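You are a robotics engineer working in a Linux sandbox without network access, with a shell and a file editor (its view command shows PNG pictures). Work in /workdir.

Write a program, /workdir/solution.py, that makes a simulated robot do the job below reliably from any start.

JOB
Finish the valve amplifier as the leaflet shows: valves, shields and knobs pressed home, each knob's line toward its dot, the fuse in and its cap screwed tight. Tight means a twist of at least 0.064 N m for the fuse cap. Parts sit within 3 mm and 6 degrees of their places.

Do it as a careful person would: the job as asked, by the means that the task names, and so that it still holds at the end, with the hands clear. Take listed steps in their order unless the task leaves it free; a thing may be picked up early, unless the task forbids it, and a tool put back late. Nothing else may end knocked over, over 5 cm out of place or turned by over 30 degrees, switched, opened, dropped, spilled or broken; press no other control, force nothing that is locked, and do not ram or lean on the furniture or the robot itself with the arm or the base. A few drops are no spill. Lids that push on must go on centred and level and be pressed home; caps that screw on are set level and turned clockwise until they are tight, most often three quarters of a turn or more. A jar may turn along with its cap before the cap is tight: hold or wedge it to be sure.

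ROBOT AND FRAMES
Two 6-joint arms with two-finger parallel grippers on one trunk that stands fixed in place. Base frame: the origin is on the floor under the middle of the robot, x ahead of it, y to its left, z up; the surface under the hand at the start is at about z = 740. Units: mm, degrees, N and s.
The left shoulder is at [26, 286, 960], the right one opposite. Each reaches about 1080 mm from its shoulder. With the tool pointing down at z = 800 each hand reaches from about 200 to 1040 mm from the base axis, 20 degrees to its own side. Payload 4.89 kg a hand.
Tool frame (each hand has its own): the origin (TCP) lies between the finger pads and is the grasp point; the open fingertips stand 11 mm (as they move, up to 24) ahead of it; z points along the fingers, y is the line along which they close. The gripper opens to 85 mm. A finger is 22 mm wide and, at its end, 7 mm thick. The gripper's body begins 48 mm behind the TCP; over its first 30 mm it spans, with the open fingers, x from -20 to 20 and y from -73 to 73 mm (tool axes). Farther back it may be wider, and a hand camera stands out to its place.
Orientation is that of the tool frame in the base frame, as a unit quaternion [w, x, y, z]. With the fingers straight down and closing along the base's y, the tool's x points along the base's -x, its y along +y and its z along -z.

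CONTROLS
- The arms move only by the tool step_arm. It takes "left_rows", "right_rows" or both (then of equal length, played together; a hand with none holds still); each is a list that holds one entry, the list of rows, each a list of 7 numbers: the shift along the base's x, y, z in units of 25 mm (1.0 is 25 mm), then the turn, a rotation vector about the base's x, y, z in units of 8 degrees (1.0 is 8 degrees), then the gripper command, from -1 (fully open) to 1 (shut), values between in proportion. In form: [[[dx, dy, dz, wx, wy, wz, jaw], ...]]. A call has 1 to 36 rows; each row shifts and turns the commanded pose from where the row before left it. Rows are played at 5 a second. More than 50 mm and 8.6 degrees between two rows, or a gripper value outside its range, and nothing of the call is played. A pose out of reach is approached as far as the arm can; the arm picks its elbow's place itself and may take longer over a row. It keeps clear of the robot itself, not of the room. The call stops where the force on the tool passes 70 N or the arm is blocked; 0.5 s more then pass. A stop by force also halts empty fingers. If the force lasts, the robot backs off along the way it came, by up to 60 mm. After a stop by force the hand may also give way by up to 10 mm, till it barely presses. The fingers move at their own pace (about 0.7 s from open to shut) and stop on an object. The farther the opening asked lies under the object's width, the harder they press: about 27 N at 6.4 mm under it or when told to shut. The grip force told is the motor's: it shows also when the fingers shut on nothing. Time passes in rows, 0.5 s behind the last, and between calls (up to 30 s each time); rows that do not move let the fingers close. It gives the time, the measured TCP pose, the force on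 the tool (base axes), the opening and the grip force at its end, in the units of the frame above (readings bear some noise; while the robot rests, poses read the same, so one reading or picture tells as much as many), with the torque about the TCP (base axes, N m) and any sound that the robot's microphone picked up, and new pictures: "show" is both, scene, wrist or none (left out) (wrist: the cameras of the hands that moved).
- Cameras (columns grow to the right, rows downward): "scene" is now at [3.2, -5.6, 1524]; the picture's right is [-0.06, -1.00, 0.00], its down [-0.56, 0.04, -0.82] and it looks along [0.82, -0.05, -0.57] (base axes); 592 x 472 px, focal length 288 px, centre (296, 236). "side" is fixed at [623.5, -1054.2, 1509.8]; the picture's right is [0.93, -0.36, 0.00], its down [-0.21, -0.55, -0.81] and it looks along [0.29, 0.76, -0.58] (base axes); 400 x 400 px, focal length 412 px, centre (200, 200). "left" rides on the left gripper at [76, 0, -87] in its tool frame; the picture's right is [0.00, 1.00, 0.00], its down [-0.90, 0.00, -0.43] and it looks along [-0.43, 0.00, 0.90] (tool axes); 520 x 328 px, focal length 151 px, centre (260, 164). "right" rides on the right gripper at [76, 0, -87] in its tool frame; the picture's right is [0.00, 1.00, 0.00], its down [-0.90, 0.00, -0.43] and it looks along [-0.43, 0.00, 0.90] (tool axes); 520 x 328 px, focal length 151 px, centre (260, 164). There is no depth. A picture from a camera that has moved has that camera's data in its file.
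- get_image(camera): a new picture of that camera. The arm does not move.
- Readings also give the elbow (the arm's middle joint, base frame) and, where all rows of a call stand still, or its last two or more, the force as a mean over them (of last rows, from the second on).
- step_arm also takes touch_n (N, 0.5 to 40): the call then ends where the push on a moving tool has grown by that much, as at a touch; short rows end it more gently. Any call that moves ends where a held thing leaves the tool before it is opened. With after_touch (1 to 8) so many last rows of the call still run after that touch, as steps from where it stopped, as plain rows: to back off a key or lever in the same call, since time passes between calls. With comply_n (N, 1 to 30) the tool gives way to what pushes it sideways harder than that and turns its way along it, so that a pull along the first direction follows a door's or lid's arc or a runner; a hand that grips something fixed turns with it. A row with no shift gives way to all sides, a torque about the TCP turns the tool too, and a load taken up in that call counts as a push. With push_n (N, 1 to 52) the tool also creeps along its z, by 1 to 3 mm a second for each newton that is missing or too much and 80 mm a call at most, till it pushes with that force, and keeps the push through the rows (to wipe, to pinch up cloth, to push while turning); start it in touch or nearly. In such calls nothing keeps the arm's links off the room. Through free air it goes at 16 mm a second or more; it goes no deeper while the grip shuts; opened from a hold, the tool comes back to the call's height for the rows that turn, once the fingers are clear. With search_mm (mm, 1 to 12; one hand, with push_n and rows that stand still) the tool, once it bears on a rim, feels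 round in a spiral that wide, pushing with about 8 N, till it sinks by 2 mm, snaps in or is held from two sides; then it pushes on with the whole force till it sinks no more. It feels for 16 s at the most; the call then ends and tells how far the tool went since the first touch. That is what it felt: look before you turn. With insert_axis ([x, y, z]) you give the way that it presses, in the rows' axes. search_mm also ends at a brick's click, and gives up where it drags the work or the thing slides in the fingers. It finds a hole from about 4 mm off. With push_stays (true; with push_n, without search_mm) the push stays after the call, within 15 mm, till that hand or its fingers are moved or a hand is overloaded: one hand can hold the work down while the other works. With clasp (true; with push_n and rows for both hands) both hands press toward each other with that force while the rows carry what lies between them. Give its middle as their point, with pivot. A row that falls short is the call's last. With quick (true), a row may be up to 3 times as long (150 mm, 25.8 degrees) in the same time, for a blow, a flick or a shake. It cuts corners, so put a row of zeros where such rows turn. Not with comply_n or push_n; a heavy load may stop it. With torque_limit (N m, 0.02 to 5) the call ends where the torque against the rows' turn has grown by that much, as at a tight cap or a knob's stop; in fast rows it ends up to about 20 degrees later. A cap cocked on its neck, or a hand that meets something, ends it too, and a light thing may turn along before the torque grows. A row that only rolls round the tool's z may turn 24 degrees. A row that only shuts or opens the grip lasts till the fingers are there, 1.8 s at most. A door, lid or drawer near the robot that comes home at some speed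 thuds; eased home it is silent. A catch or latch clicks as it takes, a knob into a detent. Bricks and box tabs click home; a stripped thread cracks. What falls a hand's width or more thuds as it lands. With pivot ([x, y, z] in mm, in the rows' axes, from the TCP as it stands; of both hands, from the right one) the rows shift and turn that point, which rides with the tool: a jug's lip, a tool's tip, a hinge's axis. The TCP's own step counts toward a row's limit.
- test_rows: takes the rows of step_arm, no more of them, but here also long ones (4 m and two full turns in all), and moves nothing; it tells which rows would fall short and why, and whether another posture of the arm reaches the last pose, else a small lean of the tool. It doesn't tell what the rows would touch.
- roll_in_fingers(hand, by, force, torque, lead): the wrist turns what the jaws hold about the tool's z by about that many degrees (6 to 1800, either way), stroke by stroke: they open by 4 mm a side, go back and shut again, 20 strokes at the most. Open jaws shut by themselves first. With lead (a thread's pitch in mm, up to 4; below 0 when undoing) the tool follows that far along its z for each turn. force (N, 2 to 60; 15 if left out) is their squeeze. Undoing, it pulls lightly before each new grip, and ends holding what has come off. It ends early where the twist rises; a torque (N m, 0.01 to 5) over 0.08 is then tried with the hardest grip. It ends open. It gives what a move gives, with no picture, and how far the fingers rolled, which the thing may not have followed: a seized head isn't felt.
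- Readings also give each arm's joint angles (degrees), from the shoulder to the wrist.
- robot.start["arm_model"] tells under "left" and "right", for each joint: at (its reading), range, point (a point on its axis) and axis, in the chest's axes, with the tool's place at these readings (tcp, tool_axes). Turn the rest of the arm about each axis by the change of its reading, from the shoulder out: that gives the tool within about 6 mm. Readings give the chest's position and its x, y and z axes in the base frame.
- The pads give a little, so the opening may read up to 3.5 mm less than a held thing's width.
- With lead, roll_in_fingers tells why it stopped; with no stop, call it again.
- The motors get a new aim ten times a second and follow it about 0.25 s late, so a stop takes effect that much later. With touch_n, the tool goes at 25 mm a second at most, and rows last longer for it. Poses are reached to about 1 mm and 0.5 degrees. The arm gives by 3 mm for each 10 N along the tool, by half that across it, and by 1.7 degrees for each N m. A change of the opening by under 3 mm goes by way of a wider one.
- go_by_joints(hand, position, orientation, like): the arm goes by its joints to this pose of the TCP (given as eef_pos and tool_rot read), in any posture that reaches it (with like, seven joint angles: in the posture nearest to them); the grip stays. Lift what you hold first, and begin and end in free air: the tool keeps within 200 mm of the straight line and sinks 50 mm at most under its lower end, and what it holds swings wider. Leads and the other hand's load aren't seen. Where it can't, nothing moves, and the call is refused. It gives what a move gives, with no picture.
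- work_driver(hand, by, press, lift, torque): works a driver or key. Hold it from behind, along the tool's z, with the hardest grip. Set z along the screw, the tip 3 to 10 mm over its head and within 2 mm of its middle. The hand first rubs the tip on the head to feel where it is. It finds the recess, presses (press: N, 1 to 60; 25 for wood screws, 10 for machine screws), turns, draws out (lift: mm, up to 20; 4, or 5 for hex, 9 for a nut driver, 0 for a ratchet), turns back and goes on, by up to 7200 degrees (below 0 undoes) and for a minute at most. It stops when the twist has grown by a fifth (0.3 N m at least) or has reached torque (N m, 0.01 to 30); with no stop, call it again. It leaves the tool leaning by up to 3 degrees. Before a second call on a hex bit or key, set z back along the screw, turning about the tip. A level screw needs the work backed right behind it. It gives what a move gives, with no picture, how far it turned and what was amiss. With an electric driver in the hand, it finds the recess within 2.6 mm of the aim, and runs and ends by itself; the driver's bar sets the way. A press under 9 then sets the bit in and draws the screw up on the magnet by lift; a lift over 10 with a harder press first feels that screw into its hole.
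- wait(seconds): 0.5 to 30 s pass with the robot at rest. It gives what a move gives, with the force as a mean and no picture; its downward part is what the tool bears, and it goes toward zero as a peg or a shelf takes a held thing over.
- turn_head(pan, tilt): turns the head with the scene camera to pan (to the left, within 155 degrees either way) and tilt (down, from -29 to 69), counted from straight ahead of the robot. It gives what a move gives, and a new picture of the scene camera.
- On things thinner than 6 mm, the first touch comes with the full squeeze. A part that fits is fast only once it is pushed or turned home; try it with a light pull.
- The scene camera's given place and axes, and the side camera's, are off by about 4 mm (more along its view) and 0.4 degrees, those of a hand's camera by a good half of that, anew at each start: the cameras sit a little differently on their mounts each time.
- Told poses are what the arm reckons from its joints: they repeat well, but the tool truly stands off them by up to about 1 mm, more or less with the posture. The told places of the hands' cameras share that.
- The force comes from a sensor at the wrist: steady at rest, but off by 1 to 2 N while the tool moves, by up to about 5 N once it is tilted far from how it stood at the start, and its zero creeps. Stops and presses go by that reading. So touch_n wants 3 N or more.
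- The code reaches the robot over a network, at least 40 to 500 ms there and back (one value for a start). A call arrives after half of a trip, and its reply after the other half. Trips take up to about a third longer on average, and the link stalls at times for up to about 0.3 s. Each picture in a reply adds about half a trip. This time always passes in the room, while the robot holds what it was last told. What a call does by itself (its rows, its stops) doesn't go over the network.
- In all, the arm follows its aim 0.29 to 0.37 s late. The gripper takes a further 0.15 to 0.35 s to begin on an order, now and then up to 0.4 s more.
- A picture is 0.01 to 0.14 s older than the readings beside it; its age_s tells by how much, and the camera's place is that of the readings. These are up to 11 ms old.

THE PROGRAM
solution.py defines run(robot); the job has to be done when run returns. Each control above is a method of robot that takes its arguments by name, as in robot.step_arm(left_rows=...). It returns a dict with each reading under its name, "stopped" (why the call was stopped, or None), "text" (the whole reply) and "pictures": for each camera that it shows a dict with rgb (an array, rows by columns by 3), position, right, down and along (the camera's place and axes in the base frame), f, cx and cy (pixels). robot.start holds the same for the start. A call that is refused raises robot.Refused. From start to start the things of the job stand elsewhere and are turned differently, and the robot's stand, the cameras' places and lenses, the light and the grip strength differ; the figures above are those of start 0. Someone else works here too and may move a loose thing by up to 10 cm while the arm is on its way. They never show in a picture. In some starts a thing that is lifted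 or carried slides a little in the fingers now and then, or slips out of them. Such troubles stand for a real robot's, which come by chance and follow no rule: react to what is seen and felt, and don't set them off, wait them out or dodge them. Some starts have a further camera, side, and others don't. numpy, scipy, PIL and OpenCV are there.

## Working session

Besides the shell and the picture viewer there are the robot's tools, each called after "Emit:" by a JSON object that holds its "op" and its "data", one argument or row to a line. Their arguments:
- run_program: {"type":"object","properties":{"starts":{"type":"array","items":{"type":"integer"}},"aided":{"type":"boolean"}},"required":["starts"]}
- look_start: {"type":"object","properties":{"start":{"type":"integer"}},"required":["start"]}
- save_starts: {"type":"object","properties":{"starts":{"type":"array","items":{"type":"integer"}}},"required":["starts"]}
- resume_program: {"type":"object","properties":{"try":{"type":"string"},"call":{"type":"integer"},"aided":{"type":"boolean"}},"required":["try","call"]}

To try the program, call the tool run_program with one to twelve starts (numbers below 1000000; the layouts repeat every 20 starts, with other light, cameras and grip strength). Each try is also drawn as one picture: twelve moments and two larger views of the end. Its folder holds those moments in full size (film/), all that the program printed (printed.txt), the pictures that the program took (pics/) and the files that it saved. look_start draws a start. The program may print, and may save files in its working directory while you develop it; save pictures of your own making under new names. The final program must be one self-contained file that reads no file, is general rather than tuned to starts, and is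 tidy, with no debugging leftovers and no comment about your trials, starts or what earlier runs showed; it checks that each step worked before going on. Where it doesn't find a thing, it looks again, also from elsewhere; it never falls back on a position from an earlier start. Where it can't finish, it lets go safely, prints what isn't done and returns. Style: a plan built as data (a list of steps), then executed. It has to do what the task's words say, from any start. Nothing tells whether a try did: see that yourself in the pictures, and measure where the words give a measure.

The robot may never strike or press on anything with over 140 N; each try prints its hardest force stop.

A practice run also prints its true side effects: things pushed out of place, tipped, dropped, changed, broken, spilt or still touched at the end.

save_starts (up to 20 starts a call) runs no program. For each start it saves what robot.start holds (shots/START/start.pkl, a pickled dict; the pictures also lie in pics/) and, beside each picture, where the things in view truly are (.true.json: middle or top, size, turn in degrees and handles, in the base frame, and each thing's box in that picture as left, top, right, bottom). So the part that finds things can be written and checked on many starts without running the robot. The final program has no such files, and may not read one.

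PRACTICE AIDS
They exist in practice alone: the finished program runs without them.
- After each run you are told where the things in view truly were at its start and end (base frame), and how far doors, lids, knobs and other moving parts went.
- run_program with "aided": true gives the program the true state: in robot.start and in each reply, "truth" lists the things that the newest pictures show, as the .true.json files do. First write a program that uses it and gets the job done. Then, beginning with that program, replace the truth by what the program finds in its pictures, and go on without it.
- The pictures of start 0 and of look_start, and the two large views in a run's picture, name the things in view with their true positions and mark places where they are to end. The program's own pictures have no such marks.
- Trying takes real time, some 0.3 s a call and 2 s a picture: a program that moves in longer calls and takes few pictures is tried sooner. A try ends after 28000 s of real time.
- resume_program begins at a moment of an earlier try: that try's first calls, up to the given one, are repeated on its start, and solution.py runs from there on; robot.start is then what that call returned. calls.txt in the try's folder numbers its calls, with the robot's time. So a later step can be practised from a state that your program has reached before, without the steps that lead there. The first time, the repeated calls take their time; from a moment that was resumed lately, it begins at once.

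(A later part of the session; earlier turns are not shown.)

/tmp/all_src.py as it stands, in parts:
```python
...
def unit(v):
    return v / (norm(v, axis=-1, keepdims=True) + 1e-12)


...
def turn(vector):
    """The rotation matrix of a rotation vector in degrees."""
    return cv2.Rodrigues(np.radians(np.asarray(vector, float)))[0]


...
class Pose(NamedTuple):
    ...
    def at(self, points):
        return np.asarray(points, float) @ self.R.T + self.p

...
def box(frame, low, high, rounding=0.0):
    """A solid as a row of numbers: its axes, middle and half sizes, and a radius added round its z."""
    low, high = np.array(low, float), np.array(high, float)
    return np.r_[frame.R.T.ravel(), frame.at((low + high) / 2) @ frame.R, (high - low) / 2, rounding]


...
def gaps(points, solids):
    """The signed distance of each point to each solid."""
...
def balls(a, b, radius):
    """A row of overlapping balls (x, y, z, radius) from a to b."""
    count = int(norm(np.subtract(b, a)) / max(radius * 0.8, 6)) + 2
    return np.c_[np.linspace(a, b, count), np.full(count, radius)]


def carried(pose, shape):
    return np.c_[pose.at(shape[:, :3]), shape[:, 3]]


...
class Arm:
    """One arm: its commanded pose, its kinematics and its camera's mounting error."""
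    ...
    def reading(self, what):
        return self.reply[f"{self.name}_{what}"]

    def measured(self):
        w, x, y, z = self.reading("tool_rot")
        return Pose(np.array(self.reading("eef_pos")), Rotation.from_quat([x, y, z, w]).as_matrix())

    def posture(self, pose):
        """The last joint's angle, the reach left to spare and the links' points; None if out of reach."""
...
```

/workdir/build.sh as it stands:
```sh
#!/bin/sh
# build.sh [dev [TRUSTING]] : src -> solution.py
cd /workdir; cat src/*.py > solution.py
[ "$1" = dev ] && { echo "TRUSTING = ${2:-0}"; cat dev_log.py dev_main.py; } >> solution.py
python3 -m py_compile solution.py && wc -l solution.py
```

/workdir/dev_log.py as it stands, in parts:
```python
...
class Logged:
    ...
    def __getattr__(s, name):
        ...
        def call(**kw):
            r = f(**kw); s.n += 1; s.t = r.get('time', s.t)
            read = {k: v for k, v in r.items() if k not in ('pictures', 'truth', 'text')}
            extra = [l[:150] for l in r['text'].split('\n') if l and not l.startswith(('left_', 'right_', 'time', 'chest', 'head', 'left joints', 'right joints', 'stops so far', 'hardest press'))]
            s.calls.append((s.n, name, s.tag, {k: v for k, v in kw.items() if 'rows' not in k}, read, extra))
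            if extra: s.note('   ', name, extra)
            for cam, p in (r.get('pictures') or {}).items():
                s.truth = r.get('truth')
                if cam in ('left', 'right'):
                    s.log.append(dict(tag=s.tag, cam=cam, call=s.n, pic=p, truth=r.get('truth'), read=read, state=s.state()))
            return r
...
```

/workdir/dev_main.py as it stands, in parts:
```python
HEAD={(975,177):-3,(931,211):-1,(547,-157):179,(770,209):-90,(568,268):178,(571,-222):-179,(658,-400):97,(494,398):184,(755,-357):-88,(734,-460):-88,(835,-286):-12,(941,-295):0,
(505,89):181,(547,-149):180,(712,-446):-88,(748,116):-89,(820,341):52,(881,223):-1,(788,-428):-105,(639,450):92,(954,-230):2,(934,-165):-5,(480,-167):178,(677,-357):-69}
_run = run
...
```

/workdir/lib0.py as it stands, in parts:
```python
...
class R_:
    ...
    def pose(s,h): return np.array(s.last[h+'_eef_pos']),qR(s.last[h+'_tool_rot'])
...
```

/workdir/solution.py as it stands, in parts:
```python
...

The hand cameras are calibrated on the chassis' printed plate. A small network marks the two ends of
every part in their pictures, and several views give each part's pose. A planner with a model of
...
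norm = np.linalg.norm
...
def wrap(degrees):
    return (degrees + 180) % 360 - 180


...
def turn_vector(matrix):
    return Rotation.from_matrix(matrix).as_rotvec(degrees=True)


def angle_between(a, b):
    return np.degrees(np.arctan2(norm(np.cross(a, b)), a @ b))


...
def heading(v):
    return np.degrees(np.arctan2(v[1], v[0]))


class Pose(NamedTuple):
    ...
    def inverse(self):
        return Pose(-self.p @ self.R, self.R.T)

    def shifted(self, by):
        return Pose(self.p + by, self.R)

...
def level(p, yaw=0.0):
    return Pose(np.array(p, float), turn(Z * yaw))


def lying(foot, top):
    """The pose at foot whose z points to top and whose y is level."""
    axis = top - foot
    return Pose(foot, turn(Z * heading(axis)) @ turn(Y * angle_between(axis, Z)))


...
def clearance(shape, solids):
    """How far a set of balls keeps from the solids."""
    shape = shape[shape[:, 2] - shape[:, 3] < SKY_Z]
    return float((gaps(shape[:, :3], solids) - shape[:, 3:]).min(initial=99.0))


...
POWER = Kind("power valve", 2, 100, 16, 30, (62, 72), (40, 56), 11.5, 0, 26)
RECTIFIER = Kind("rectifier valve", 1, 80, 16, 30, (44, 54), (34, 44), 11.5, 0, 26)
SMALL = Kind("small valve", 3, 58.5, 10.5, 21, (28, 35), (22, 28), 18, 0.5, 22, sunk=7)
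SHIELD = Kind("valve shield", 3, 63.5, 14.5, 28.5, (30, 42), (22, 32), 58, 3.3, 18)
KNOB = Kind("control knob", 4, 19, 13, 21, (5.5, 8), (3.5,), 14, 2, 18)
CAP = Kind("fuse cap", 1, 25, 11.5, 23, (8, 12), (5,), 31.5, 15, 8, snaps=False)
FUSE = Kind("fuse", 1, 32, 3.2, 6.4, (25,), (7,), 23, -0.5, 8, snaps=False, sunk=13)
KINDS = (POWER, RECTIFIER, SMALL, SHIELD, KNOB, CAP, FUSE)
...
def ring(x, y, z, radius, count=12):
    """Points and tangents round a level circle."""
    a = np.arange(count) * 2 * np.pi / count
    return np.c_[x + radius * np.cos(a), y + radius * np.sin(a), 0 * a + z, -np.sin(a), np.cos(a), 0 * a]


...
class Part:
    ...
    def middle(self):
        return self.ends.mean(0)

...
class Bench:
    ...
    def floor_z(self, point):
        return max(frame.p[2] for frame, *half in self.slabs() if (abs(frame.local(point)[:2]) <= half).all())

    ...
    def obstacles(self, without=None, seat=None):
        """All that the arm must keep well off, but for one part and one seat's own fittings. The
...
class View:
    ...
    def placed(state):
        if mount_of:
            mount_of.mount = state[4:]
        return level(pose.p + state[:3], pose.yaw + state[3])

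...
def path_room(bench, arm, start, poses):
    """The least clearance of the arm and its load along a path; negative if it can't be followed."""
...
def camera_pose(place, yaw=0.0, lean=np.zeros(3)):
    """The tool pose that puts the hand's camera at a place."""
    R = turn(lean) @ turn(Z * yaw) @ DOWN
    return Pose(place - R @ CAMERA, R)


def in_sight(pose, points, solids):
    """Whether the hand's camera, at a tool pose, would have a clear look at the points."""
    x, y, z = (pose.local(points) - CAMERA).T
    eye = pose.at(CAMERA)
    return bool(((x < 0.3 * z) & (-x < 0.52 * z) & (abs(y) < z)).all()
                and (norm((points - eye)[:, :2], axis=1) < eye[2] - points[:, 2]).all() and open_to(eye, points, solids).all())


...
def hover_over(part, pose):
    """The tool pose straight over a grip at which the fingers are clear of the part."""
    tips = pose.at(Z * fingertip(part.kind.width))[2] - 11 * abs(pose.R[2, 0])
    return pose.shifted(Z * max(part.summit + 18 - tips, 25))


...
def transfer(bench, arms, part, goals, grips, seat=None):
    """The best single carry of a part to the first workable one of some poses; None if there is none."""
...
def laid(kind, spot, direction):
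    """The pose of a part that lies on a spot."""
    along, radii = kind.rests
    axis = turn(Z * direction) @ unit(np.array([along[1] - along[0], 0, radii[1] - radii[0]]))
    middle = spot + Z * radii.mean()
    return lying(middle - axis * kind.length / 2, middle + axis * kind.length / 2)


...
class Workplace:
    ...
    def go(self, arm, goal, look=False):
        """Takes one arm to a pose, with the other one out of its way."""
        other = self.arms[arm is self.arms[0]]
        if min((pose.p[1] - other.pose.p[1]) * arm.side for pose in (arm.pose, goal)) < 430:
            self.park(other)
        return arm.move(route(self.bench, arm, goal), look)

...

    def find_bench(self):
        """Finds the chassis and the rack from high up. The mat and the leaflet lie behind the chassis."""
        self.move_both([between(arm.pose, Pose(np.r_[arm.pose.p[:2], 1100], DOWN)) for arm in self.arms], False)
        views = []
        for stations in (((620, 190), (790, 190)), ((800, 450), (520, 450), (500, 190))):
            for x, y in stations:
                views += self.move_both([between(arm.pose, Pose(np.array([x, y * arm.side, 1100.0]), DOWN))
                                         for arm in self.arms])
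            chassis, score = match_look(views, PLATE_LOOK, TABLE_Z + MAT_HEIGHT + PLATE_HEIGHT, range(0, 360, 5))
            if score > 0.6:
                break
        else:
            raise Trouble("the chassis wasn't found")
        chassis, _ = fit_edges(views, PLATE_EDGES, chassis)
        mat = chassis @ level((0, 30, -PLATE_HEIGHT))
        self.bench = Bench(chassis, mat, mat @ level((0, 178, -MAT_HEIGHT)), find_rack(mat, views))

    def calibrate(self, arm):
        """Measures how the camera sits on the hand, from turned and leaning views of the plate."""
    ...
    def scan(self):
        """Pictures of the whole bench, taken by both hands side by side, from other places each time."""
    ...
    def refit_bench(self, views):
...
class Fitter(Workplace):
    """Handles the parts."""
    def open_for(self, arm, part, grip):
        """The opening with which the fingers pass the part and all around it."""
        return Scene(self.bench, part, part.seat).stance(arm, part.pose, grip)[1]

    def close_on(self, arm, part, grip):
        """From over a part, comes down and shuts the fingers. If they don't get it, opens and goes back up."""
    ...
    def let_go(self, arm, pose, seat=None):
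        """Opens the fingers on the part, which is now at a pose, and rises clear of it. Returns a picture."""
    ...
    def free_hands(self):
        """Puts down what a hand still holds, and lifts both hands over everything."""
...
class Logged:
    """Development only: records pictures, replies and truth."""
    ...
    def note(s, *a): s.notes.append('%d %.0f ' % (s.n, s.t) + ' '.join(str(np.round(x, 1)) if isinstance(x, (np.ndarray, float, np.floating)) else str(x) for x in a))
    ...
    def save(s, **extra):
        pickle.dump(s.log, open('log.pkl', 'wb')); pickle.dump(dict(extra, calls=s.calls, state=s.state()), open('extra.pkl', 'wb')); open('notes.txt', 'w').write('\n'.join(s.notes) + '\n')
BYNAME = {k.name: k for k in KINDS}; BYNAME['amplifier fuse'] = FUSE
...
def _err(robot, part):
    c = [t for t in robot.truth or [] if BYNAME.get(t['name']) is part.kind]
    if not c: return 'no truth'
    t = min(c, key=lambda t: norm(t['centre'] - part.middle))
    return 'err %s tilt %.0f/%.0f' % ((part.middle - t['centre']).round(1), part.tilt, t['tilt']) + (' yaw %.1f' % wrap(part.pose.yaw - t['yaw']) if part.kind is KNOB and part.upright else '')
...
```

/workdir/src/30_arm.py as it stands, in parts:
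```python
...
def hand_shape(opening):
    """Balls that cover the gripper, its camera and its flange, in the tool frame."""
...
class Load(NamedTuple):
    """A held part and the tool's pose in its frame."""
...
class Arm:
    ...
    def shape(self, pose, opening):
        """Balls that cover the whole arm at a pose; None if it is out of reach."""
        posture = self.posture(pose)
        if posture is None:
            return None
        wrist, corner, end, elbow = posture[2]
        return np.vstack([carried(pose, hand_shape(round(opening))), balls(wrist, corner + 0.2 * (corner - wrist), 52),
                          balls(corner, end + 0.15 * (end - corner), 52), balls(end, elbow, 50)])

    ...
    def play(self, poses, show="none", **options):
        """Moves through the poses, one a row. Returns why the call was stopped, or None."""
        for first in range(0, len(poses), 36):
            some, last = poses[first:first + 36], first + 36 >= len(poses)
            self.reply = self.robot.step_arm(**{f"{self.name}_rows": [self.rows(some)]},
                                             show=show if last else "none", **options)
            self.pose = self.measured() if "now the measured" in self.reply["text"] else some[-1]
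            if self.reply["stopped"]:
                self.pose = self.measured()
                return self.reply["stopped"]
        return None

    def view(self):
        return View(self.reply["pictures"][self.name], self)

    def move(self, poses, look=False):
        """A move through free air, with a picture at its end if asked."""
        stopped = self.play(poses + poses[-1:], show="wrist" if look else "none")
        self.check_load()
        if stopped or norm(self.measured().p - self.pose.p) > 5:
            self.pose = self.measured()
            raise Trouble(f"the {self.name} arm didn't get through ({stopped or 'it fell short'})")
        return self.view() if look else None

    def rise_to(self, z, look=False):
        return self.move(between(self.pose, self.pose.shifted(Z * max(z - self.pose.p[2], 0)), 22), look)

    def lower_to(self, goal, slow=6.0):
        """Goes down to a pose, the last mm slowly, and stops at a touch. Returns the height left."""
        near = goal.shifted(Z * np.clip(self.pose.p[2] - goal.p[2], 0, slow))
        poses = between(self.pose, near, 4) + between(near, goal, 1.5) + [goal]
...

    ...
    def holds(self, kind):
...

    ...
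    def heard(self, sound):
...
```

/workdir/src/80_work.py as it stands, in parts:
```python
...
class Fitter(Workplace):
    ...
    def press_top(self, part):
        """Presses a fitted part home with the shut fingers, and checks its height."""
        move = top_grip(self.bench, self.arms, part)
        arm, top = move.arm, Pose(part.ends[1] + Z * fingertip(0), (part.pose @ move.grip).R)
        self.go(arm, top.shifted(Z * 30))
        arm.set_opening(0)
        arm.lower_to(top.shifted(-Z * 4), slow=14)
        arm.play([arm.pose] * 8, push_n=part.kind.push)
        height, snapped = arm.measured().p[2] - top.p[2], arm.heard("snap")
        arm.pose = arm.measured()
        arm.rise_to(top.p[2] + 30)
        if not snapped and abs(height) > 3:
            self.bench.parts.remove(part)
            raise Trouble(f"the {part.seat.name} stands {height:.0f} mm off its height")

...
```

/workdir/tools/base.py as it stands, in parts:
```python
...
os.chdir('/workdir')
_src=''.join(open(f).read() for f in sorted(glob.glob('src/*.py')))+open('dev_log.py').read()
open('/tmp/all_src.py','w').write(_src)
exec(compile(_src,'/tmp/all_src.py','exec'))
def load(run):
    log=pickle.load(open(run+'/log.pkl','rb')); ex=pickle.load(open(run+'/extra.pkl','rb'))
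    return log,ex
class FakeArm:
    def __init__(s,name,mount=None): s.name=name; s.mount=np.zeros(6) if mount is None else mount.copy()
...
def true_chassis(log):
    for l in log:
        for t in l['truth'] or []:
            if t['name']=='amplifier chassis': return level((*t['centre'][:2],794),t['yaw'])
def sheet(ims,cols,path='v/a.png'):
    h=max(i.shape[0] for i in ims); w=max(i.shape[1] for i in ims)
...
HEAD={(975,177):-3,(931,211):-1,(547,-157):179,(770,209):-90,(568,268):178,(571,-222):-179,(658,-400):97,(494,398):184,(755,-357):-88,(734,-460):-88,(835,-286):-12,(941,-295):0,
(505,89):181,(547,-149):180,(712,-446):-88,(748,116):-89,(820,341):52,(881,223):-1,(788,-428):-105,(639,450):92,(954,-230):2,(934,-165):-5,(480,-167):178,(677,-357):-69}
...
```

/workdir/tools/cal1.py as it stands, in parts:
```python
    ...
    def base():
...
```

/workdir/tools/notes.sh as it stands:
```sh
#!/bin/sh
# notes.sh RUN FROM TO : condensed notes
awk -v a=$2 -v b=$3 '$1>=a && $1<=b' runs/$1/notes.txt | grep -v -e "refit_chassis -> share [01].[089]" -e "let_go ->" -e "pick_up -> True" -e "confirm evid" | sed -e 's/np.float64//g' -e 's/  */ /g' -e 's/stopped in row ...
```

```bash
cd /workdir
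python3 - <<'E'
exec(open('tools/base.py').read())
st=pickle.load(open('shots/6/start.pkl','rb')); m=st['arm_model']['left']; print(np.round(m['point']),np.round(m['axis'],2),m['at'],st['chest position'])
log,ex=load('runs/013_start46'); a=Arm(types.SimpleNamespace(start=st),'left'); print(a.base,a.offset,a.upper,a.fore,a.knuckle,a.hand)
lf=Pose(*ex['state']['bench']['leaflet']); sh=lf@Pose(np.zeros(3),turn(-X*27)); S=box(sh,(-211,-4,0),(211,8,300)); print(lf.p,sh.at((0,0,295)))
for n in (255,256,257,258,259):
    a.reply=ex['calls'][n-1][4]; p=a.measured(); w,c,e,el=a.posture(p)[2]; ac=unit(c-e)
    print(n,p.p,el.round(),a.reading('elbow'),a.reading('joint angles')[:4],[round(float(gaps(np.linspace(a.base,el,40)+ac*o,S).min()),1) for o in (0,138)])
log,ex=load('runs/013_start57')
for c in ex['calls'][203:210]:
    r=c[4]; print(c[0],c[3],r['left_eef_pos'],r['left_ft_force'],r['left_opening'],c[5])
ims=[cv2.resize(l['pic']['rgb'][70:230,180:340],None,fx=3,fy=3,interpolation=cv2.INTER_CUBIC) for l in log if 199<=l['call']<=214]
print([(l['call'],[t for t in l['truth'] if 'fuse' in t['name'] and 'cap' not in t['name']]) for l in log if 199<=l['call']<=214]); sheet(ims,4)
E
```

```text
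[[ 60. 420.   0.]
 [ 61. 282.   0.]
 [ 61. 282.   0.]
 [ 92. 413. 424.]
 [479. 415. 362.]
 [479. 288. 362.]
 [579. 289. 262.]] [[ 0.  0. -1.]
 [-0.  1.  0.]
 [ 0.  0.  0.]
 [-0.  1.  0.]
 [ 0. -1.  0.]
 [ 1.  0.  0.]
 [-0.  0.  1.]] [-0.29, 4.27, 0.0, 94.83, 99.12, 89.99, -0.27] [0.1, -0.0, 960.1]
[ 60.1 420.  960.1] -133.99699999999999 424.9806081397134 392.03828733910865 99.96625048010057 242.0
[531.45290991 129.81170238 739.99855926] [ 397.52620103  130.17344855 1002.8454839 ]
255 [880.1 121.9 862. ] [ 427.  348. 1162.] [426.0, 341.1, 1161.1] [11.2, 61.7, 0.0, 36.7] [122.7, 132.9]
256 [879.8  96.4 851.9] [ 433.  335. 1146.] [431.0, 327.8, 1145.0] [12.8, 64.1, 0.0, 33.4] [108.2, 121.0]
257 [880.4  36.6 853. ] [ 446.  305. 1096.] [444.2, 297.9, 1095.0] [16.6, 71.5, 0.0, 18.5] [66.6, 79.6]
258 [620.8 371.4 897.1] [ 185.  439. 1366.] [185.9, 432.9, 1366.0] [-8.8, 17.3, 0.0, 108.0] [313.0, 280.8]
259 [621.  481.8 897.3] [ 180.  464. 1365.] [182.9, 457.0, 1364.9] [-20.0, 17.5, 0.0, 107.7] [316.5, 257.3]
204 {'show': 'none'} [637.4, 344.9, 826.7] [-0.9, 0.5, -0.6] 6.5 []
205 {'show': 'wrist'} [702.0, -5.5, 886.9] [-0.7, 0.1, -0.4] 6.5 []
206 {'show': 'none'} [701.8, -6.6, 887.2] [-0.9, 0.2, -0.4] 6.5 []
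207 {'show': 'none', 'touch_n': 4.0} [701.6, -6.5, 867.7] [-0.4, 0.4, -0.2] 6.5 []
208 {'show': 'none', 'push_n': 8, 'search_mm': 4, 'insert_axis': [0, 0, -1]} [703.9, -6.5, 838.1] [-7.5, 8.8, 9.0] 6.0 ['the left tool went since the first touch: [2.2, -0.5, -3.5]']
209 {'show': 'none'} [704.7, -7.7, 852.4] [-2.2, 5.3, -1.7] 6.5 []
210 {'show': 'none'} [705.3, -7.7, 853.2] [-2.1, 4.7, -1.0] 6.5 []
[(199, [{'name': 'amplifier fuse', 'centre': [638.0, 345.0, 769.0], 'size': [6.0, 6.0, 32.0], 'yaw': -90.0, 'tilt': 0, 'foot_top_z': [753.0, 785.0]}]), (205, [{'name': 'amplifier fuse', 'centre': [703.0, -6.0, 854.0], 'size': [6.0, 6.0, 32.0], 'yaw': -105.0, 'tilt': 0, 'foot_top_z': [838.0, 870.0]}]), (214, [{'name': 'amplifier fuse', 'centre': [486.0, 149.0, 756.0], 'size': [6.0, 6.0, 32.0], 'yaw': -93.0, 'tilt': 0, 'foot_top_z': [740.0, 772.0]}])]
```

```bash
cd /workdir; cat > tools/sub.py <<'E'
def sub(f,a,b,n=1):
    s=open(f).read(); assert s.count(a)>=1,(f,a); open(f,'w').write(s.replace(a,b,n))
E
python3 - <<'E'
exec(open('tools/sub.py').read())
sub('src/30_arm.py','''        return np.vstack([carried(pose, hand_shape(round(opening))), balls(wrist, corner + 0.2 * (corner - wrist), 52),
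                          balls(corner, end + 0.15 * (end - corner), 52), balls(end, elbow, 50)])''',
'''        aside = corner - end
        return np.vstack([carried(pose, hand_shape(round(opening))), balls(wrist, corner + 0.2 * (corner - wrist), 52),
                          balls(corner, end - 0.15 * aside, 52), balls(end, elbow, 50),
                          balls(elbow, elbow + aside, 58), balls(elbow + aside, self.base + aside, 54)])''')
sub('src/30_arm.py','''            self.pose = self.measured() if "now the measured" in self.reply["text"] else some[-1]
            if self.reply["stopped"]:
                self.pose = self.measured()
                return''','''            self.pose = self.measured() if self.reply["stopped"] or "push_n" in options else some[-1]
            if self.reply["stopped"]:
                return''')
sub('src/80_work.py','''        height, snapped = arm.measured().p[2] - top.p[2], arm.heard("snap")
        arm.pose = arm.measured()
''','''        height, snapped = arm.pose.p[2] - top.p[2], arm.heard("snap")
''')
sub('dev_log.py',"call=s.n, pic=p, truth","call=s.n, pic=dict(p, rgb=None, jpg=cv2.imencode('.jpg', p['rgb'], [cv2.IMWRITE_JPEG_QUALITY, 96, cv2.IMWRITE_JPEG_SAMPLING_FACTOR, cv2.IMWRITE_JPEG_SAMPLING_FACTOR_444])[1]), truth")
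sub('tools/base.py',"    return log,ex\n","""    for l in log:
        if decode and l['pic']['rgb'] is None: l['pic']['rgb']=cv2.imdecode(l['pic']['jpg'],1)
    return log,ex
""")
sub('tools/base.py',"def load(run):","def load(run,decode=True):")
for f in ('tools/base.py','dev_main.py'):
    sub(f,"(755,-357):-88","(755,-357):92"); sub(f,"(954,-230):2,","(954,-230):182,")
E
python3 - <<'E'
import pickle
for r in ('57','46','51'):
    ex=pickle.load(open(f'/workdir/runs/013_start{r}/extra.pkl','rb')); C=ex['calls']
    for i,c in enumerate(C):
        if 'push_n' in c[3] and not c[4]['stopped']:
            h='left' if any('left tool' in e for e in c[5]) else 'right'
            print(r,[ (x[0],x[4][h+'_eef_pos']) for x in C[i-1:i+3]])
E
grep -h "first touch" runs/013_start57/calls.txt | head -2; grep -c . runs/013_start57/calls.txt
```

```text
57 [(207, [701.6, -6.5, 867.7]), (208, [703.9, -6.5, 838.1]), (209, [704.7, -7.7, 852.4]), (210, [705.3, -7.7, 853.2])]
51 [(336, [546.4, -30.0, 840.1]), (337, [552.7, -32.7, 829.7]), (338, [549.8, -32.8, 845.4]), (339, [549.6, -32.5, 852.6])]
269
```

```bash
cd /workdir; python3 - <<'E'
exec(open('tools/sub.py').read())
sub('src/30_arm.py','''        if stopped or norm(self.measured().p - self.pose.p) > 5:
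            self.pose = self.measured()
            raise''','''        miss = norm(self.measured().p - self.pose.p)
        if miss > 2.5:
            self.pose = self.measured()
        if stopped or miss > 10:
            raise''')
E
cat > dev_mess.py <<'E'
MINUTES = 30
def run(robot):
    robot = Logged(robot); t0 = _time.time(); f = robot.f = Fitter(robot); placed = []
    rng = np.random.default_rng(int(abs(robot.start['left_eef_pos'][0] * 1000 + robot.start['pictures']['left']['rgb'].sum())))
    global detect
    detect = lambda view, z: None
    def sync():
        b = f.bench; T = [t for t in robot.truth or [] if t['name'] in BYNAME]; free = [p for p in b.parts if not any(a.load and a.load.part is p for a in f.arms)]
        pairs = sorted(((norm(p.middle - t['centre']), i, j) for i, t in enumerate(T) for j, p in enumerate(b.parts) if p.kind is BYNAME[t['name']]))
        ut, up = set(), set()
        def setpose(p, t, h):
            c = np.array(t['centre']); ax = turn(Z * h) @ turn(Y * t['tilt']) @ Z
            p.pose = level(c - Z * p.kind.length / 2) if t['tilt'] < 2 else lying(c - ax * p.kind.length / 2, c + ax * p.kind.length / 2)
        for d, i, j in pairs:
            if i in ut or j in up or (d > 150 and sum(q.kind is b.parts[j].kind for q in b.parts) < b.parts[j].kind.count) or (d > 5 and sum(q.kind is b.parts[j].kind for q in b.parts) < b.parts[j].kind.count): continue
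            ut.add(i); up.add(j); p, t = b.parts[j], T[i]
            if p in free and (d > 1.5 or abs(p.tilt - t['tilt']) > 2):
                h = heading(p.pose.axis)
                if abs(p.tilt - t['tilt']) > 30 and 3 < t['tilt'] < 177: p.failures = 9
                if d > 8: h = min((t['yaw'] + 90, t['yaw'] - 90), key=lambda x: abs(wrap(x - h)))
                setpose(p, t, h)
        for i, t in enumerate(T):
            if i not in ut and sum(q.kind is BYNAME[t['name']] for q in b.parts) < BYNAME[t['name']].count:
                p = Part(BYNAME[t['name']], None); setpose(p, t, t['yaw'] - 90); p.failures = 9 * (t['tilt'] > 2); b.parts.append(p)
    def shots(arm, centre, count):
        b = f.bench; poses = []
        for _ in range(count * 8):
            h = rng.choice([rng.uniform(120, 170), rng.uniform(170, 300)], p=[.6, .4]); a = rng.uniform(0, 360)
            place = centre + Z * h + turn(Z * a) @ X * h * .85 * rng.random() ** .6
            pose = camera_pose(place, wrap(arm.pose.yaw + 180) * .5 + rng.uniform(-70, 70), rng.choice([0, 0, -18, -35]) * Y + rng.normal() * 5 * X)
            if len(poses) < count and arm.posture(pose) and pose.p[1] * arm.side > -280 and in_sight(pose, centre[None], np.zeros((0, 16))) and path_room(b, arm, pose, [pose]) > 16: poses.append(pose)
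        robot.tag = 'shot'
        while poses:
            pose = poses.pop(int(np.argmin([norm(p.p - arm.pose.p) + 5 * norm(turn_vector(p.R @ arm.pose.R.T)) for p in poses])))
            f.go(arm, pose, look=True); sync()
    def goals(part):
        b, k = f.bench, part.kind; solids = np.array([s for s in b.obstacles(part)[2:]]); u = rng.random()
        how = 'lay' if part.upright and u < (.6 if k in (FUSE, SMALL) else 1) or part.tilt > 170 else 'stand' if part.upright else 'flip' if k in (KNOB, CAP, SHIELD) and u < .45 else 'lay' if u < .85 else 'stand'
        n = 0
        for _ in range(300):
            v = rng.random()
            spot = b.mat.at((rng.uniform(-480, 480), rng.uniform(-330, 190), 0)) if v < .85 else b.chassis.at((rng.uniform(-140, 140), rng.uniform(-75, 20), 0))
            if rng.random() < .2: spot = b.mat.at((rng.uniform(-400, 400), rng.choice([-165, 165]) + rng.normal() * 15, 0))
            way = rng.uniform(0, 360); reach = turn(Z * way) @ X * k.length / 2 * (how == 'lay')
            floors = [b.floor_z(spot + reach * s + o) for s in (-1, 0, 1) for o in ring(0, 0, 0, k.radius, 4)[:, :3]]
            if max(floors) - min(floors) > (10 if how == 'lay' else 0): continue
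            spot[2] = max(floors)
            g = laid(k, spot, way) if how == 'lay' else level(spot) if how == 'stand' else level(spot + Z * k.length) @ Pose(np.zeros(3), turn(Y * 180))
            if clearance(carried(g, k.shape), solids) < 5 or norm(spot[:2] - (60, 420 * np.sign(spot[1]))) > 880: continue
            yield g; n += 1
            if n > 4: return
    def shuffle():
        b = f.bench; c = [p for p in b.parts if p.failures < 2]
        w = np.array([{POWER: 2, RECTIFIER: 3, SMALL: .7, SHIELD: 1.6, KNOB: 1.4, CAP: 2.5, FUSE: 2.5}[p.kind] * (1 if p.upright else .6) for p in c])
        part = c[rng.choice(len(c), p=w / w.sum())]; G = list(goals(part))
        if not G: return None
        t = angle_between(G[0].axis, Z); H = holds(part.kind, (0, 15) if t < 1 and part.upright else (120, 128) if max(t, part.tilt) > 170 else (45, 60) if min(t, part.tilt) < 1 else (75, 90, 105))
        arm = f.arms[int(part.middle[1] < 0)]
        move = transfer(b, [arm], part, G, [H[i] for i in rng.permutation(len(H))[:4]])
        if not move: part.failures += .4; return None
        robot.tag = 'pick'; arm.opening = f.open_for(arm, part, move.grip); before = part.middle
        f.go(arm, hover_over(part, part.pose @ move.grip), look=True); sync()
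        if norm(part.middle - before) > 5 or not f.close_on(arm, part, move.grip): return None
        arm.load = Load(part, part.pose.inverse() @ arm.pose); arm.rise_to(hover_over(part, arm.pose).p[2])
        place = move.goal @ arm.load.grip; robot.tag = 'held'; f.go(arm, place.shifted(Z * 28), look=rng.random() < .3)
        arm.lower_to(place.shifted(-Z * 5), slow=10); robot.tag = 'letgo'
        placed.append((robot.n, KINDS.index(part.kind), tuple(move.goal))); f.let_go(arm, move.goal); sync()
        robot.note('placed', part.kind.name, part.middle, 'tilt', t, _err(robot, part))
        return arm, part
    try:
        robot.tag = 'find_bench'; f.find_bench(); robot.tag = 'calibrate'
        for arm in f.arms: f.calibrate(arm)
        both = f.move_both
        def move_both(paths, look=True):
            r = both(paths, look); sync(); return r
        f.move_both = move_both; robot.tag = 'scan'; f.refit_bench(f.scan()); n = 0
        while _time.time() - t0 < MINUTES * 60:
            try:
                r = shuffle()
                if r:
                    n += 1; shots(r[0], r[1].middle, 7)
                    if n % 7 == 0: robot.tag = 'scan'; f.scan()
            except (Trouble, robot.Refused) as e:
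                robot.note('trouble', e)
                try: f.free_hands()
                except Trouble: break
        robot.tag = 'scan'; f.scan()
    except Exception: robot.note(traceback.format_exc()); print(traceback.format_exc()[-400:])
    finally:
        robot.save(placed=placed); print('t %.0f calls %d pics %d placed %d real %.0f' % (robot.t, robot.n, len(robot.log), len(placed), _time.time() - t0))
E
cat > mess.sh <<'E'
#!/bin/sh
cd /workdir; ./build.sh dev 0 >/dev/null; sed "s/^MINUTES.*/MINUTES = $1/" dev_mess.py >> solution.py; python3 -m py_compile solution.py
E
chmod +x mess.sh; python3 tools/pack.py nets/v2.pkl; ./mess.sh 5
```

```text
65670
```

Emit:
{"op": "run_program", "data": {
  "starts": [60,61],
  "aided": true
}}

```text
start 60: the program ran to its end; ended at 339 s after 125 calls; force stops 0; side effects: none; picture: runs/014_start60/film.png
truly, at the start (base frame, mm): power valve middle [676.0, 282.0, 799.0], turned 83.0 degrees; power valve middle [906.0, -11.0, 799.0], turned 127.0 degrees; rectifier valve middle [906.0, 101.0, 789.0], turned -60.0 degrees; small valve middle [735.0, 225.0, 788.0], turned -90.0 degrees; small valve middle [800.0, 225.0, 788.0], turned -90.0 degrees; small valve middle [865.0, 225.0, 788.0], turned -90.0 degrees; valve shield middle [921.0, -102.0, 781.0], turned -124.0 degrees; valve shield middle [900.0, -227.0, 781.0], turned 43.0 degrees; valve shield middle [932.0, -379.0, 781.0], turned -180.0 degrees; fuse cap middle [923.0, -469.0, 761.0], turned -142.0 degrees; control knob middle [784.0, -310.0, 758.0], turned -102.0 degrees; control knob middle [776.0, -408.0, 758.0], turned 26.0 degrees; control knob middle [735.0, -536.0, 749.0], turned -103.0 degrees; control knob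 middle [659.0, -440.0, 758.0], turned 16.0 degrees; valve rack middle [785.0, 195.0, 757.0], turned -90.0 degrees; amplifier chassis middle [760.0, -70.0, 800.0], turned -90.0 degrees
truly, at the end (base frame, mm): power valve middle [676.0, 282.0, 799.0], turned 83.0 degrees; power valve middle [906.0, -11.0, 799.0], turned 127.0 degrees; rectifier valve middle [906.0, 101.0, 789.0], turned -60.0 degrees; small valve middle [735.0, 225.0, 788.0], turned -90.0 degrees; small valve middle [800.0, 225.0, 788.0], turned -90.0 degrees; small valve middle [865.0, 225.0, 788.0], turned -90.0 degrees; valve shield middle [900.0, -227.0, 781.0], turned 43.0 degrees; valve shield middle [487.0, -488.0, 754.0], turned -40.0 degrees; fuse cap middle [691.0, 24.0, 805.0], turned -22.0 degrees; control knob middle [600.0, 44.0, 749.0], turned 111.0 degrees; control knob middle [635.0, -388.0, 761.0], turned 180.0 degrees; control knob middle [735.0, -536.0, 749.0], turned -103.0 degrees; control knob middle [659.0, -440.0, 758.0], turned 16.0 degrees; amplifier leaflet middle [1063.0, -70.0, 873.0], turned -90.0 degrees; amplifier chassis middle [760.0, -70.0, 800.0], turned -90.0 degrees; amplifier project board middle [790.0, -70.0, 744.0], turned -90.0 degrees
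t 339 calls 125 pics 97 placed 5 real 353

start 61: the program ran to its end; ended at 360 s after 143 calls; force stops 0; side effects: none; picture: runs/014_start61/film.png
truly, at the start (base frame, mm): power valve middle [494.0, 398.0, 761.0], turned -87.0 degrees; power valve middle [514.0, 324.0, 790.0], turned -99.0 degrees; rectifier valve middle [577.0, 451.0, 789.0], turned 77.0 degrees; small valve middle [635.0, 375.0, 788.0], turned -90.0 degrees; small valve middle [700.0, 375.0, 788.0], turned -90.0 degrees; small valve middle [765.0, 375.0, 788.0], turned -90.0 degrees; valve shield middle [537.0, -55.0, 781.0], turned 177.0 degrees; valve shield middle [788.0, -160.0, 781.0], turned 19.0 degrees; valve shield middle [599.0, -131.0, 781.0], turned 53.0 degrees; fuse cap middle [584.0, -307.0, 761.0], turned 13.0 degrees; control knob middle [654.0, -270.0, 758.0], turned -74.0 degrees; control knob middle [540.0, -116.0, 758.0], turned 166.0 degrees; control knob middle [804.0, 100.0, 758.0], turned 88.0 degrees; control knob middle [791.0, -12.0, 758.0], turned 113.0 degrees; amplifier chassis middle [660.0, 80.0, 800.0], turned -90.0 degrees; valve rack middle [685.0, 345.0, 757.0], turned -90.0 degrees
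truly, at the end (base frame, mm): power valve middle [494.0, 398.0, 761.0], turned -87.0 degrees; power valve middle [448.0, -195.0, 756.0], turned 13.0 degrees; rectifier valve middle [577.0, 451.0, 789.0], turned 77.0 degrees; small valve middle [613.0, 434.0, 778.0], turned -135.0 degrees; small valve middle [700.0, 375.0, 788.0], turned -90.0 degrees; small valve middle [765.0, 375.0, 788.0], turned -90.0 degrees; valve shield middle [537.0, -55.0, 781.0], turned 177.0 degrees; valve shield middle [788.0, -160.0, 781.0], turned 19.0 degrees; valve shield middle [832.0, -175.0, 781.0], turned -74.0 degrees; fuse cap middle [634.0, 24.0, 805.0], turned 100.0 degrees; control knob middle [654.0, -270.0, 758.0], turned -74.0 degrees; control knob middle [540.0, -116.0, 758.0], turned 166.0 degrees; control knob middle [804.0, 100.0, 758.0], turned 88.0 degrees; control knob middle [791.0, -12.0, 758.0], turned 113.0 degrees; amplifier leaflet middle [963.0, 80.0, 873.0], turned -90.0 degrees; amplifier chassis middle [660.0, 80.0, 800.0], turned -90.0 degrees
t 360 calls 143 pics 107 placed 6 real 379
```

```bash
cd /workdir; grep -h -e placed -e trouble -e thud runs/014_*/notes.txt | cut -c1-150; python3 - <<'E'
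exec(open('tools/base.py').read())
log,ex=load('runs/014_start60')
sheet([l['pic']['rgb'] for l in log if l['tag']=='shot'][::3][:12],3)
E
```

```text
38 108 placed valve shield [523. 227. 755.] tilt 90.3 err [0. 0. 0.] tilt 90/90
55 157 placed valve shield [ 486.5 -488.8  753.5] tilt 90.3 err [-0.5 -0.8 -0.5] tilt 90/90
73 208 placed fuse cap [690.1  24.5 804.4] tilt 90.0 err [-0.9  0.5 -0.6] tilt 90/90
90 248 placed control knob [600.  44. 749.] tilt 99.8 err [0. 0. 0.] tilt 180/180
107 294 placed control knob [ 635. -388.  761.] tilt 99.8 err [0. 0. 0.] tilt 99/99
38 102 placed power valve [ 424. -229.  756.] tilt 90.8 err [ 0. -0.  0.] tilt 91/91
56 145 placed valve shield [ 802. -364.  755.] tilt 90.3 err [0. 0. 0.] tilt 90/90
73 191 placed power valve [ 448. -195.  756.] tilt 90.8 err [0. 0. 0.] tilt 91/91
90 232 placed fuse cap [633.7  24.3 804.2] tilt 90.0 err [-0.3  0.3 -0.8] tilt 90/90
107 276 placed valve shield [ 832. -175.  781.] tilt 180.0 err [0. 0. 0.] tilt 0/0
124 314 placed small valve [612.9 433.9 777. ] tilt 0.0 err [-0.1 -0.1 -1. ] tilt 0/0
```

View /workdir/v/a.png

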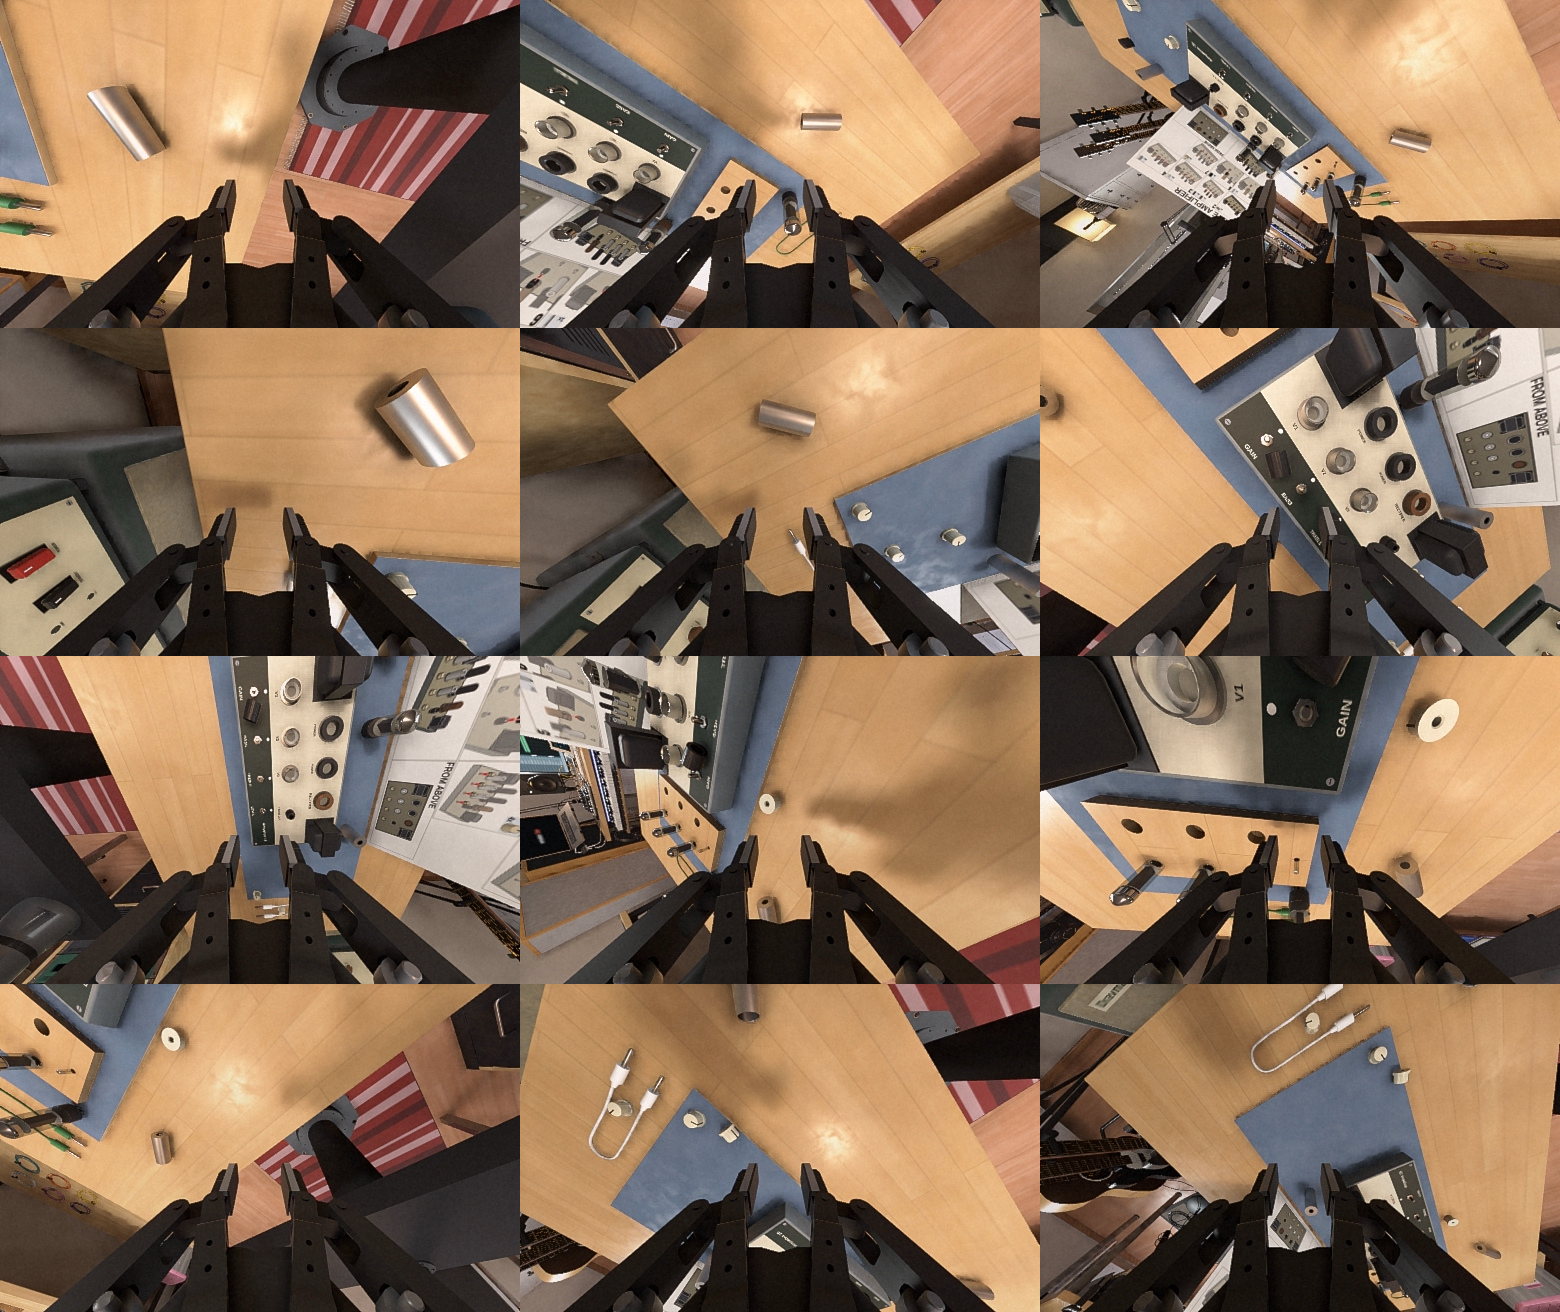

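```bash
cd /workdir; python3 - <<'E'
exec(open('tools/base.py').read())
log,ex=load('runs/014_start61')
for n,k,g in ex['placed']: print(n,KINDS[k].name,(g[0]+g[1][:,2]*KINDS[k].length/2).round(),g[1][:,2].round(2))
ims=[]
for l in log:
    if 44<=l['call']<=58 or 96<=l['call']<=109:
        print(l['call'],l['tag'],[(t['centre'],t['yaw'],t['tilt']) for t in l['truth'] if 'shield' in t['name'] and t['centre'][0]>590])
        if l['tag']!='shot': ims.append(l['pic']['rgb'])
sheet(ims,3)
E
```

```text
36 power valve [ 420. -232.  754.] [-0.05 -1.   -0.01]
54 valve shield [ 801. -363.  753.] [ 0.58 -0.81 -0.01]
71 power valve [ 452. -197.  754.] [-0.2   0.98 -0.01]
88 fuse cap [634.  24. 804.] [-0.99 -0.17  0.  ]
105 valve shield [ 831. -176.  779.] [ 0.  0. -1.]
122 small valve [613. 434. 777.] [0. 0. 1.]
44 shot [([788.0, -160.0, 781.0], 19.0, 0), ([599.0, -131.0, 781.0], 53.0, 0)]
45 shot [([788.0, -160.0, 781.0], 19.0, 0), ([599.0, -131.0, 781.0], 53.0, 0)]
47 pick [([788.0, -160.0, 781.0], 19.0, 0), ([599.0, -131.0, 781.0], 53.0, 0)]
56 letgo [([788.0, -160.0, 781.0], 19.0, 0), ([802.0, -364.0, 755.0], 36.0, 90)]
57 shot [([788.0, -160.0, 781.0], 19.0, 0), ([802.0, -364.0, 755.0], 36.0, 90)]
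58 shot [([788.0, -160.0, 781.0], 19.0, 0), ([752.0, -409.0, 755.0], 157.0, 90)]
96 shot [([788.0, -160.0, 781.0], 19.0, 0), ([752.0, -409.0, 755.0], 157.0, 90)]
97 shot [([788.0, -160.0, 781.0], 19.0, 0), ([752.0, -409.0, 755.0], 157.0, 90)]
98 pick [([788.0, -160.0, 781.0], 19.0, 0), ([752.0, -409.0, 755.0], 157.0, 90)]
107 letgo [([788.0, -160.0, 781.0], 19.0, 0), ([832.0, -175.0, 781.0], -74.0, 0)]
108 shot [([788.0, -160.0, 781.0], 19.0, 0), ([832.0, -175.0, 781.0], -74.0, 0)]
109 shot [([788.0, -160.0, 781.0], 19.0, 0), ([832.0, -175.0, 781.0], -74.0, 0)]
```

```bash
cd /workdir; python3 - <<'E'
exec(open('tools/sub.py').read())
sub('dev_mess.py',"""                if d > 8: h = min((t['yaw'] + 90, t['yaw'] - 90), key=lambda x: abs(wrap(x - h)))
                setpose(p, t, h)
""","""                if d > 8:
                    dy = wrap(t['yaw'] - getattr(p, 'yaw', t['yaw']))
                    h = h + dy if abs(wrap(2 * dy)) > 30 and d > 25 else min((t['yaw'] + 90, t['yaw'] - 90), key=lambda x: abs(wrap(x - h)))
                setpose(p, t, h)
            p.yaw = t['yaw']
""")
sub('dev_mess.py',"placed.append(","part.__dict__.pop('yaw', None); placed.append(")
E
./mess.sh 32
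```

```text
(no output)
```

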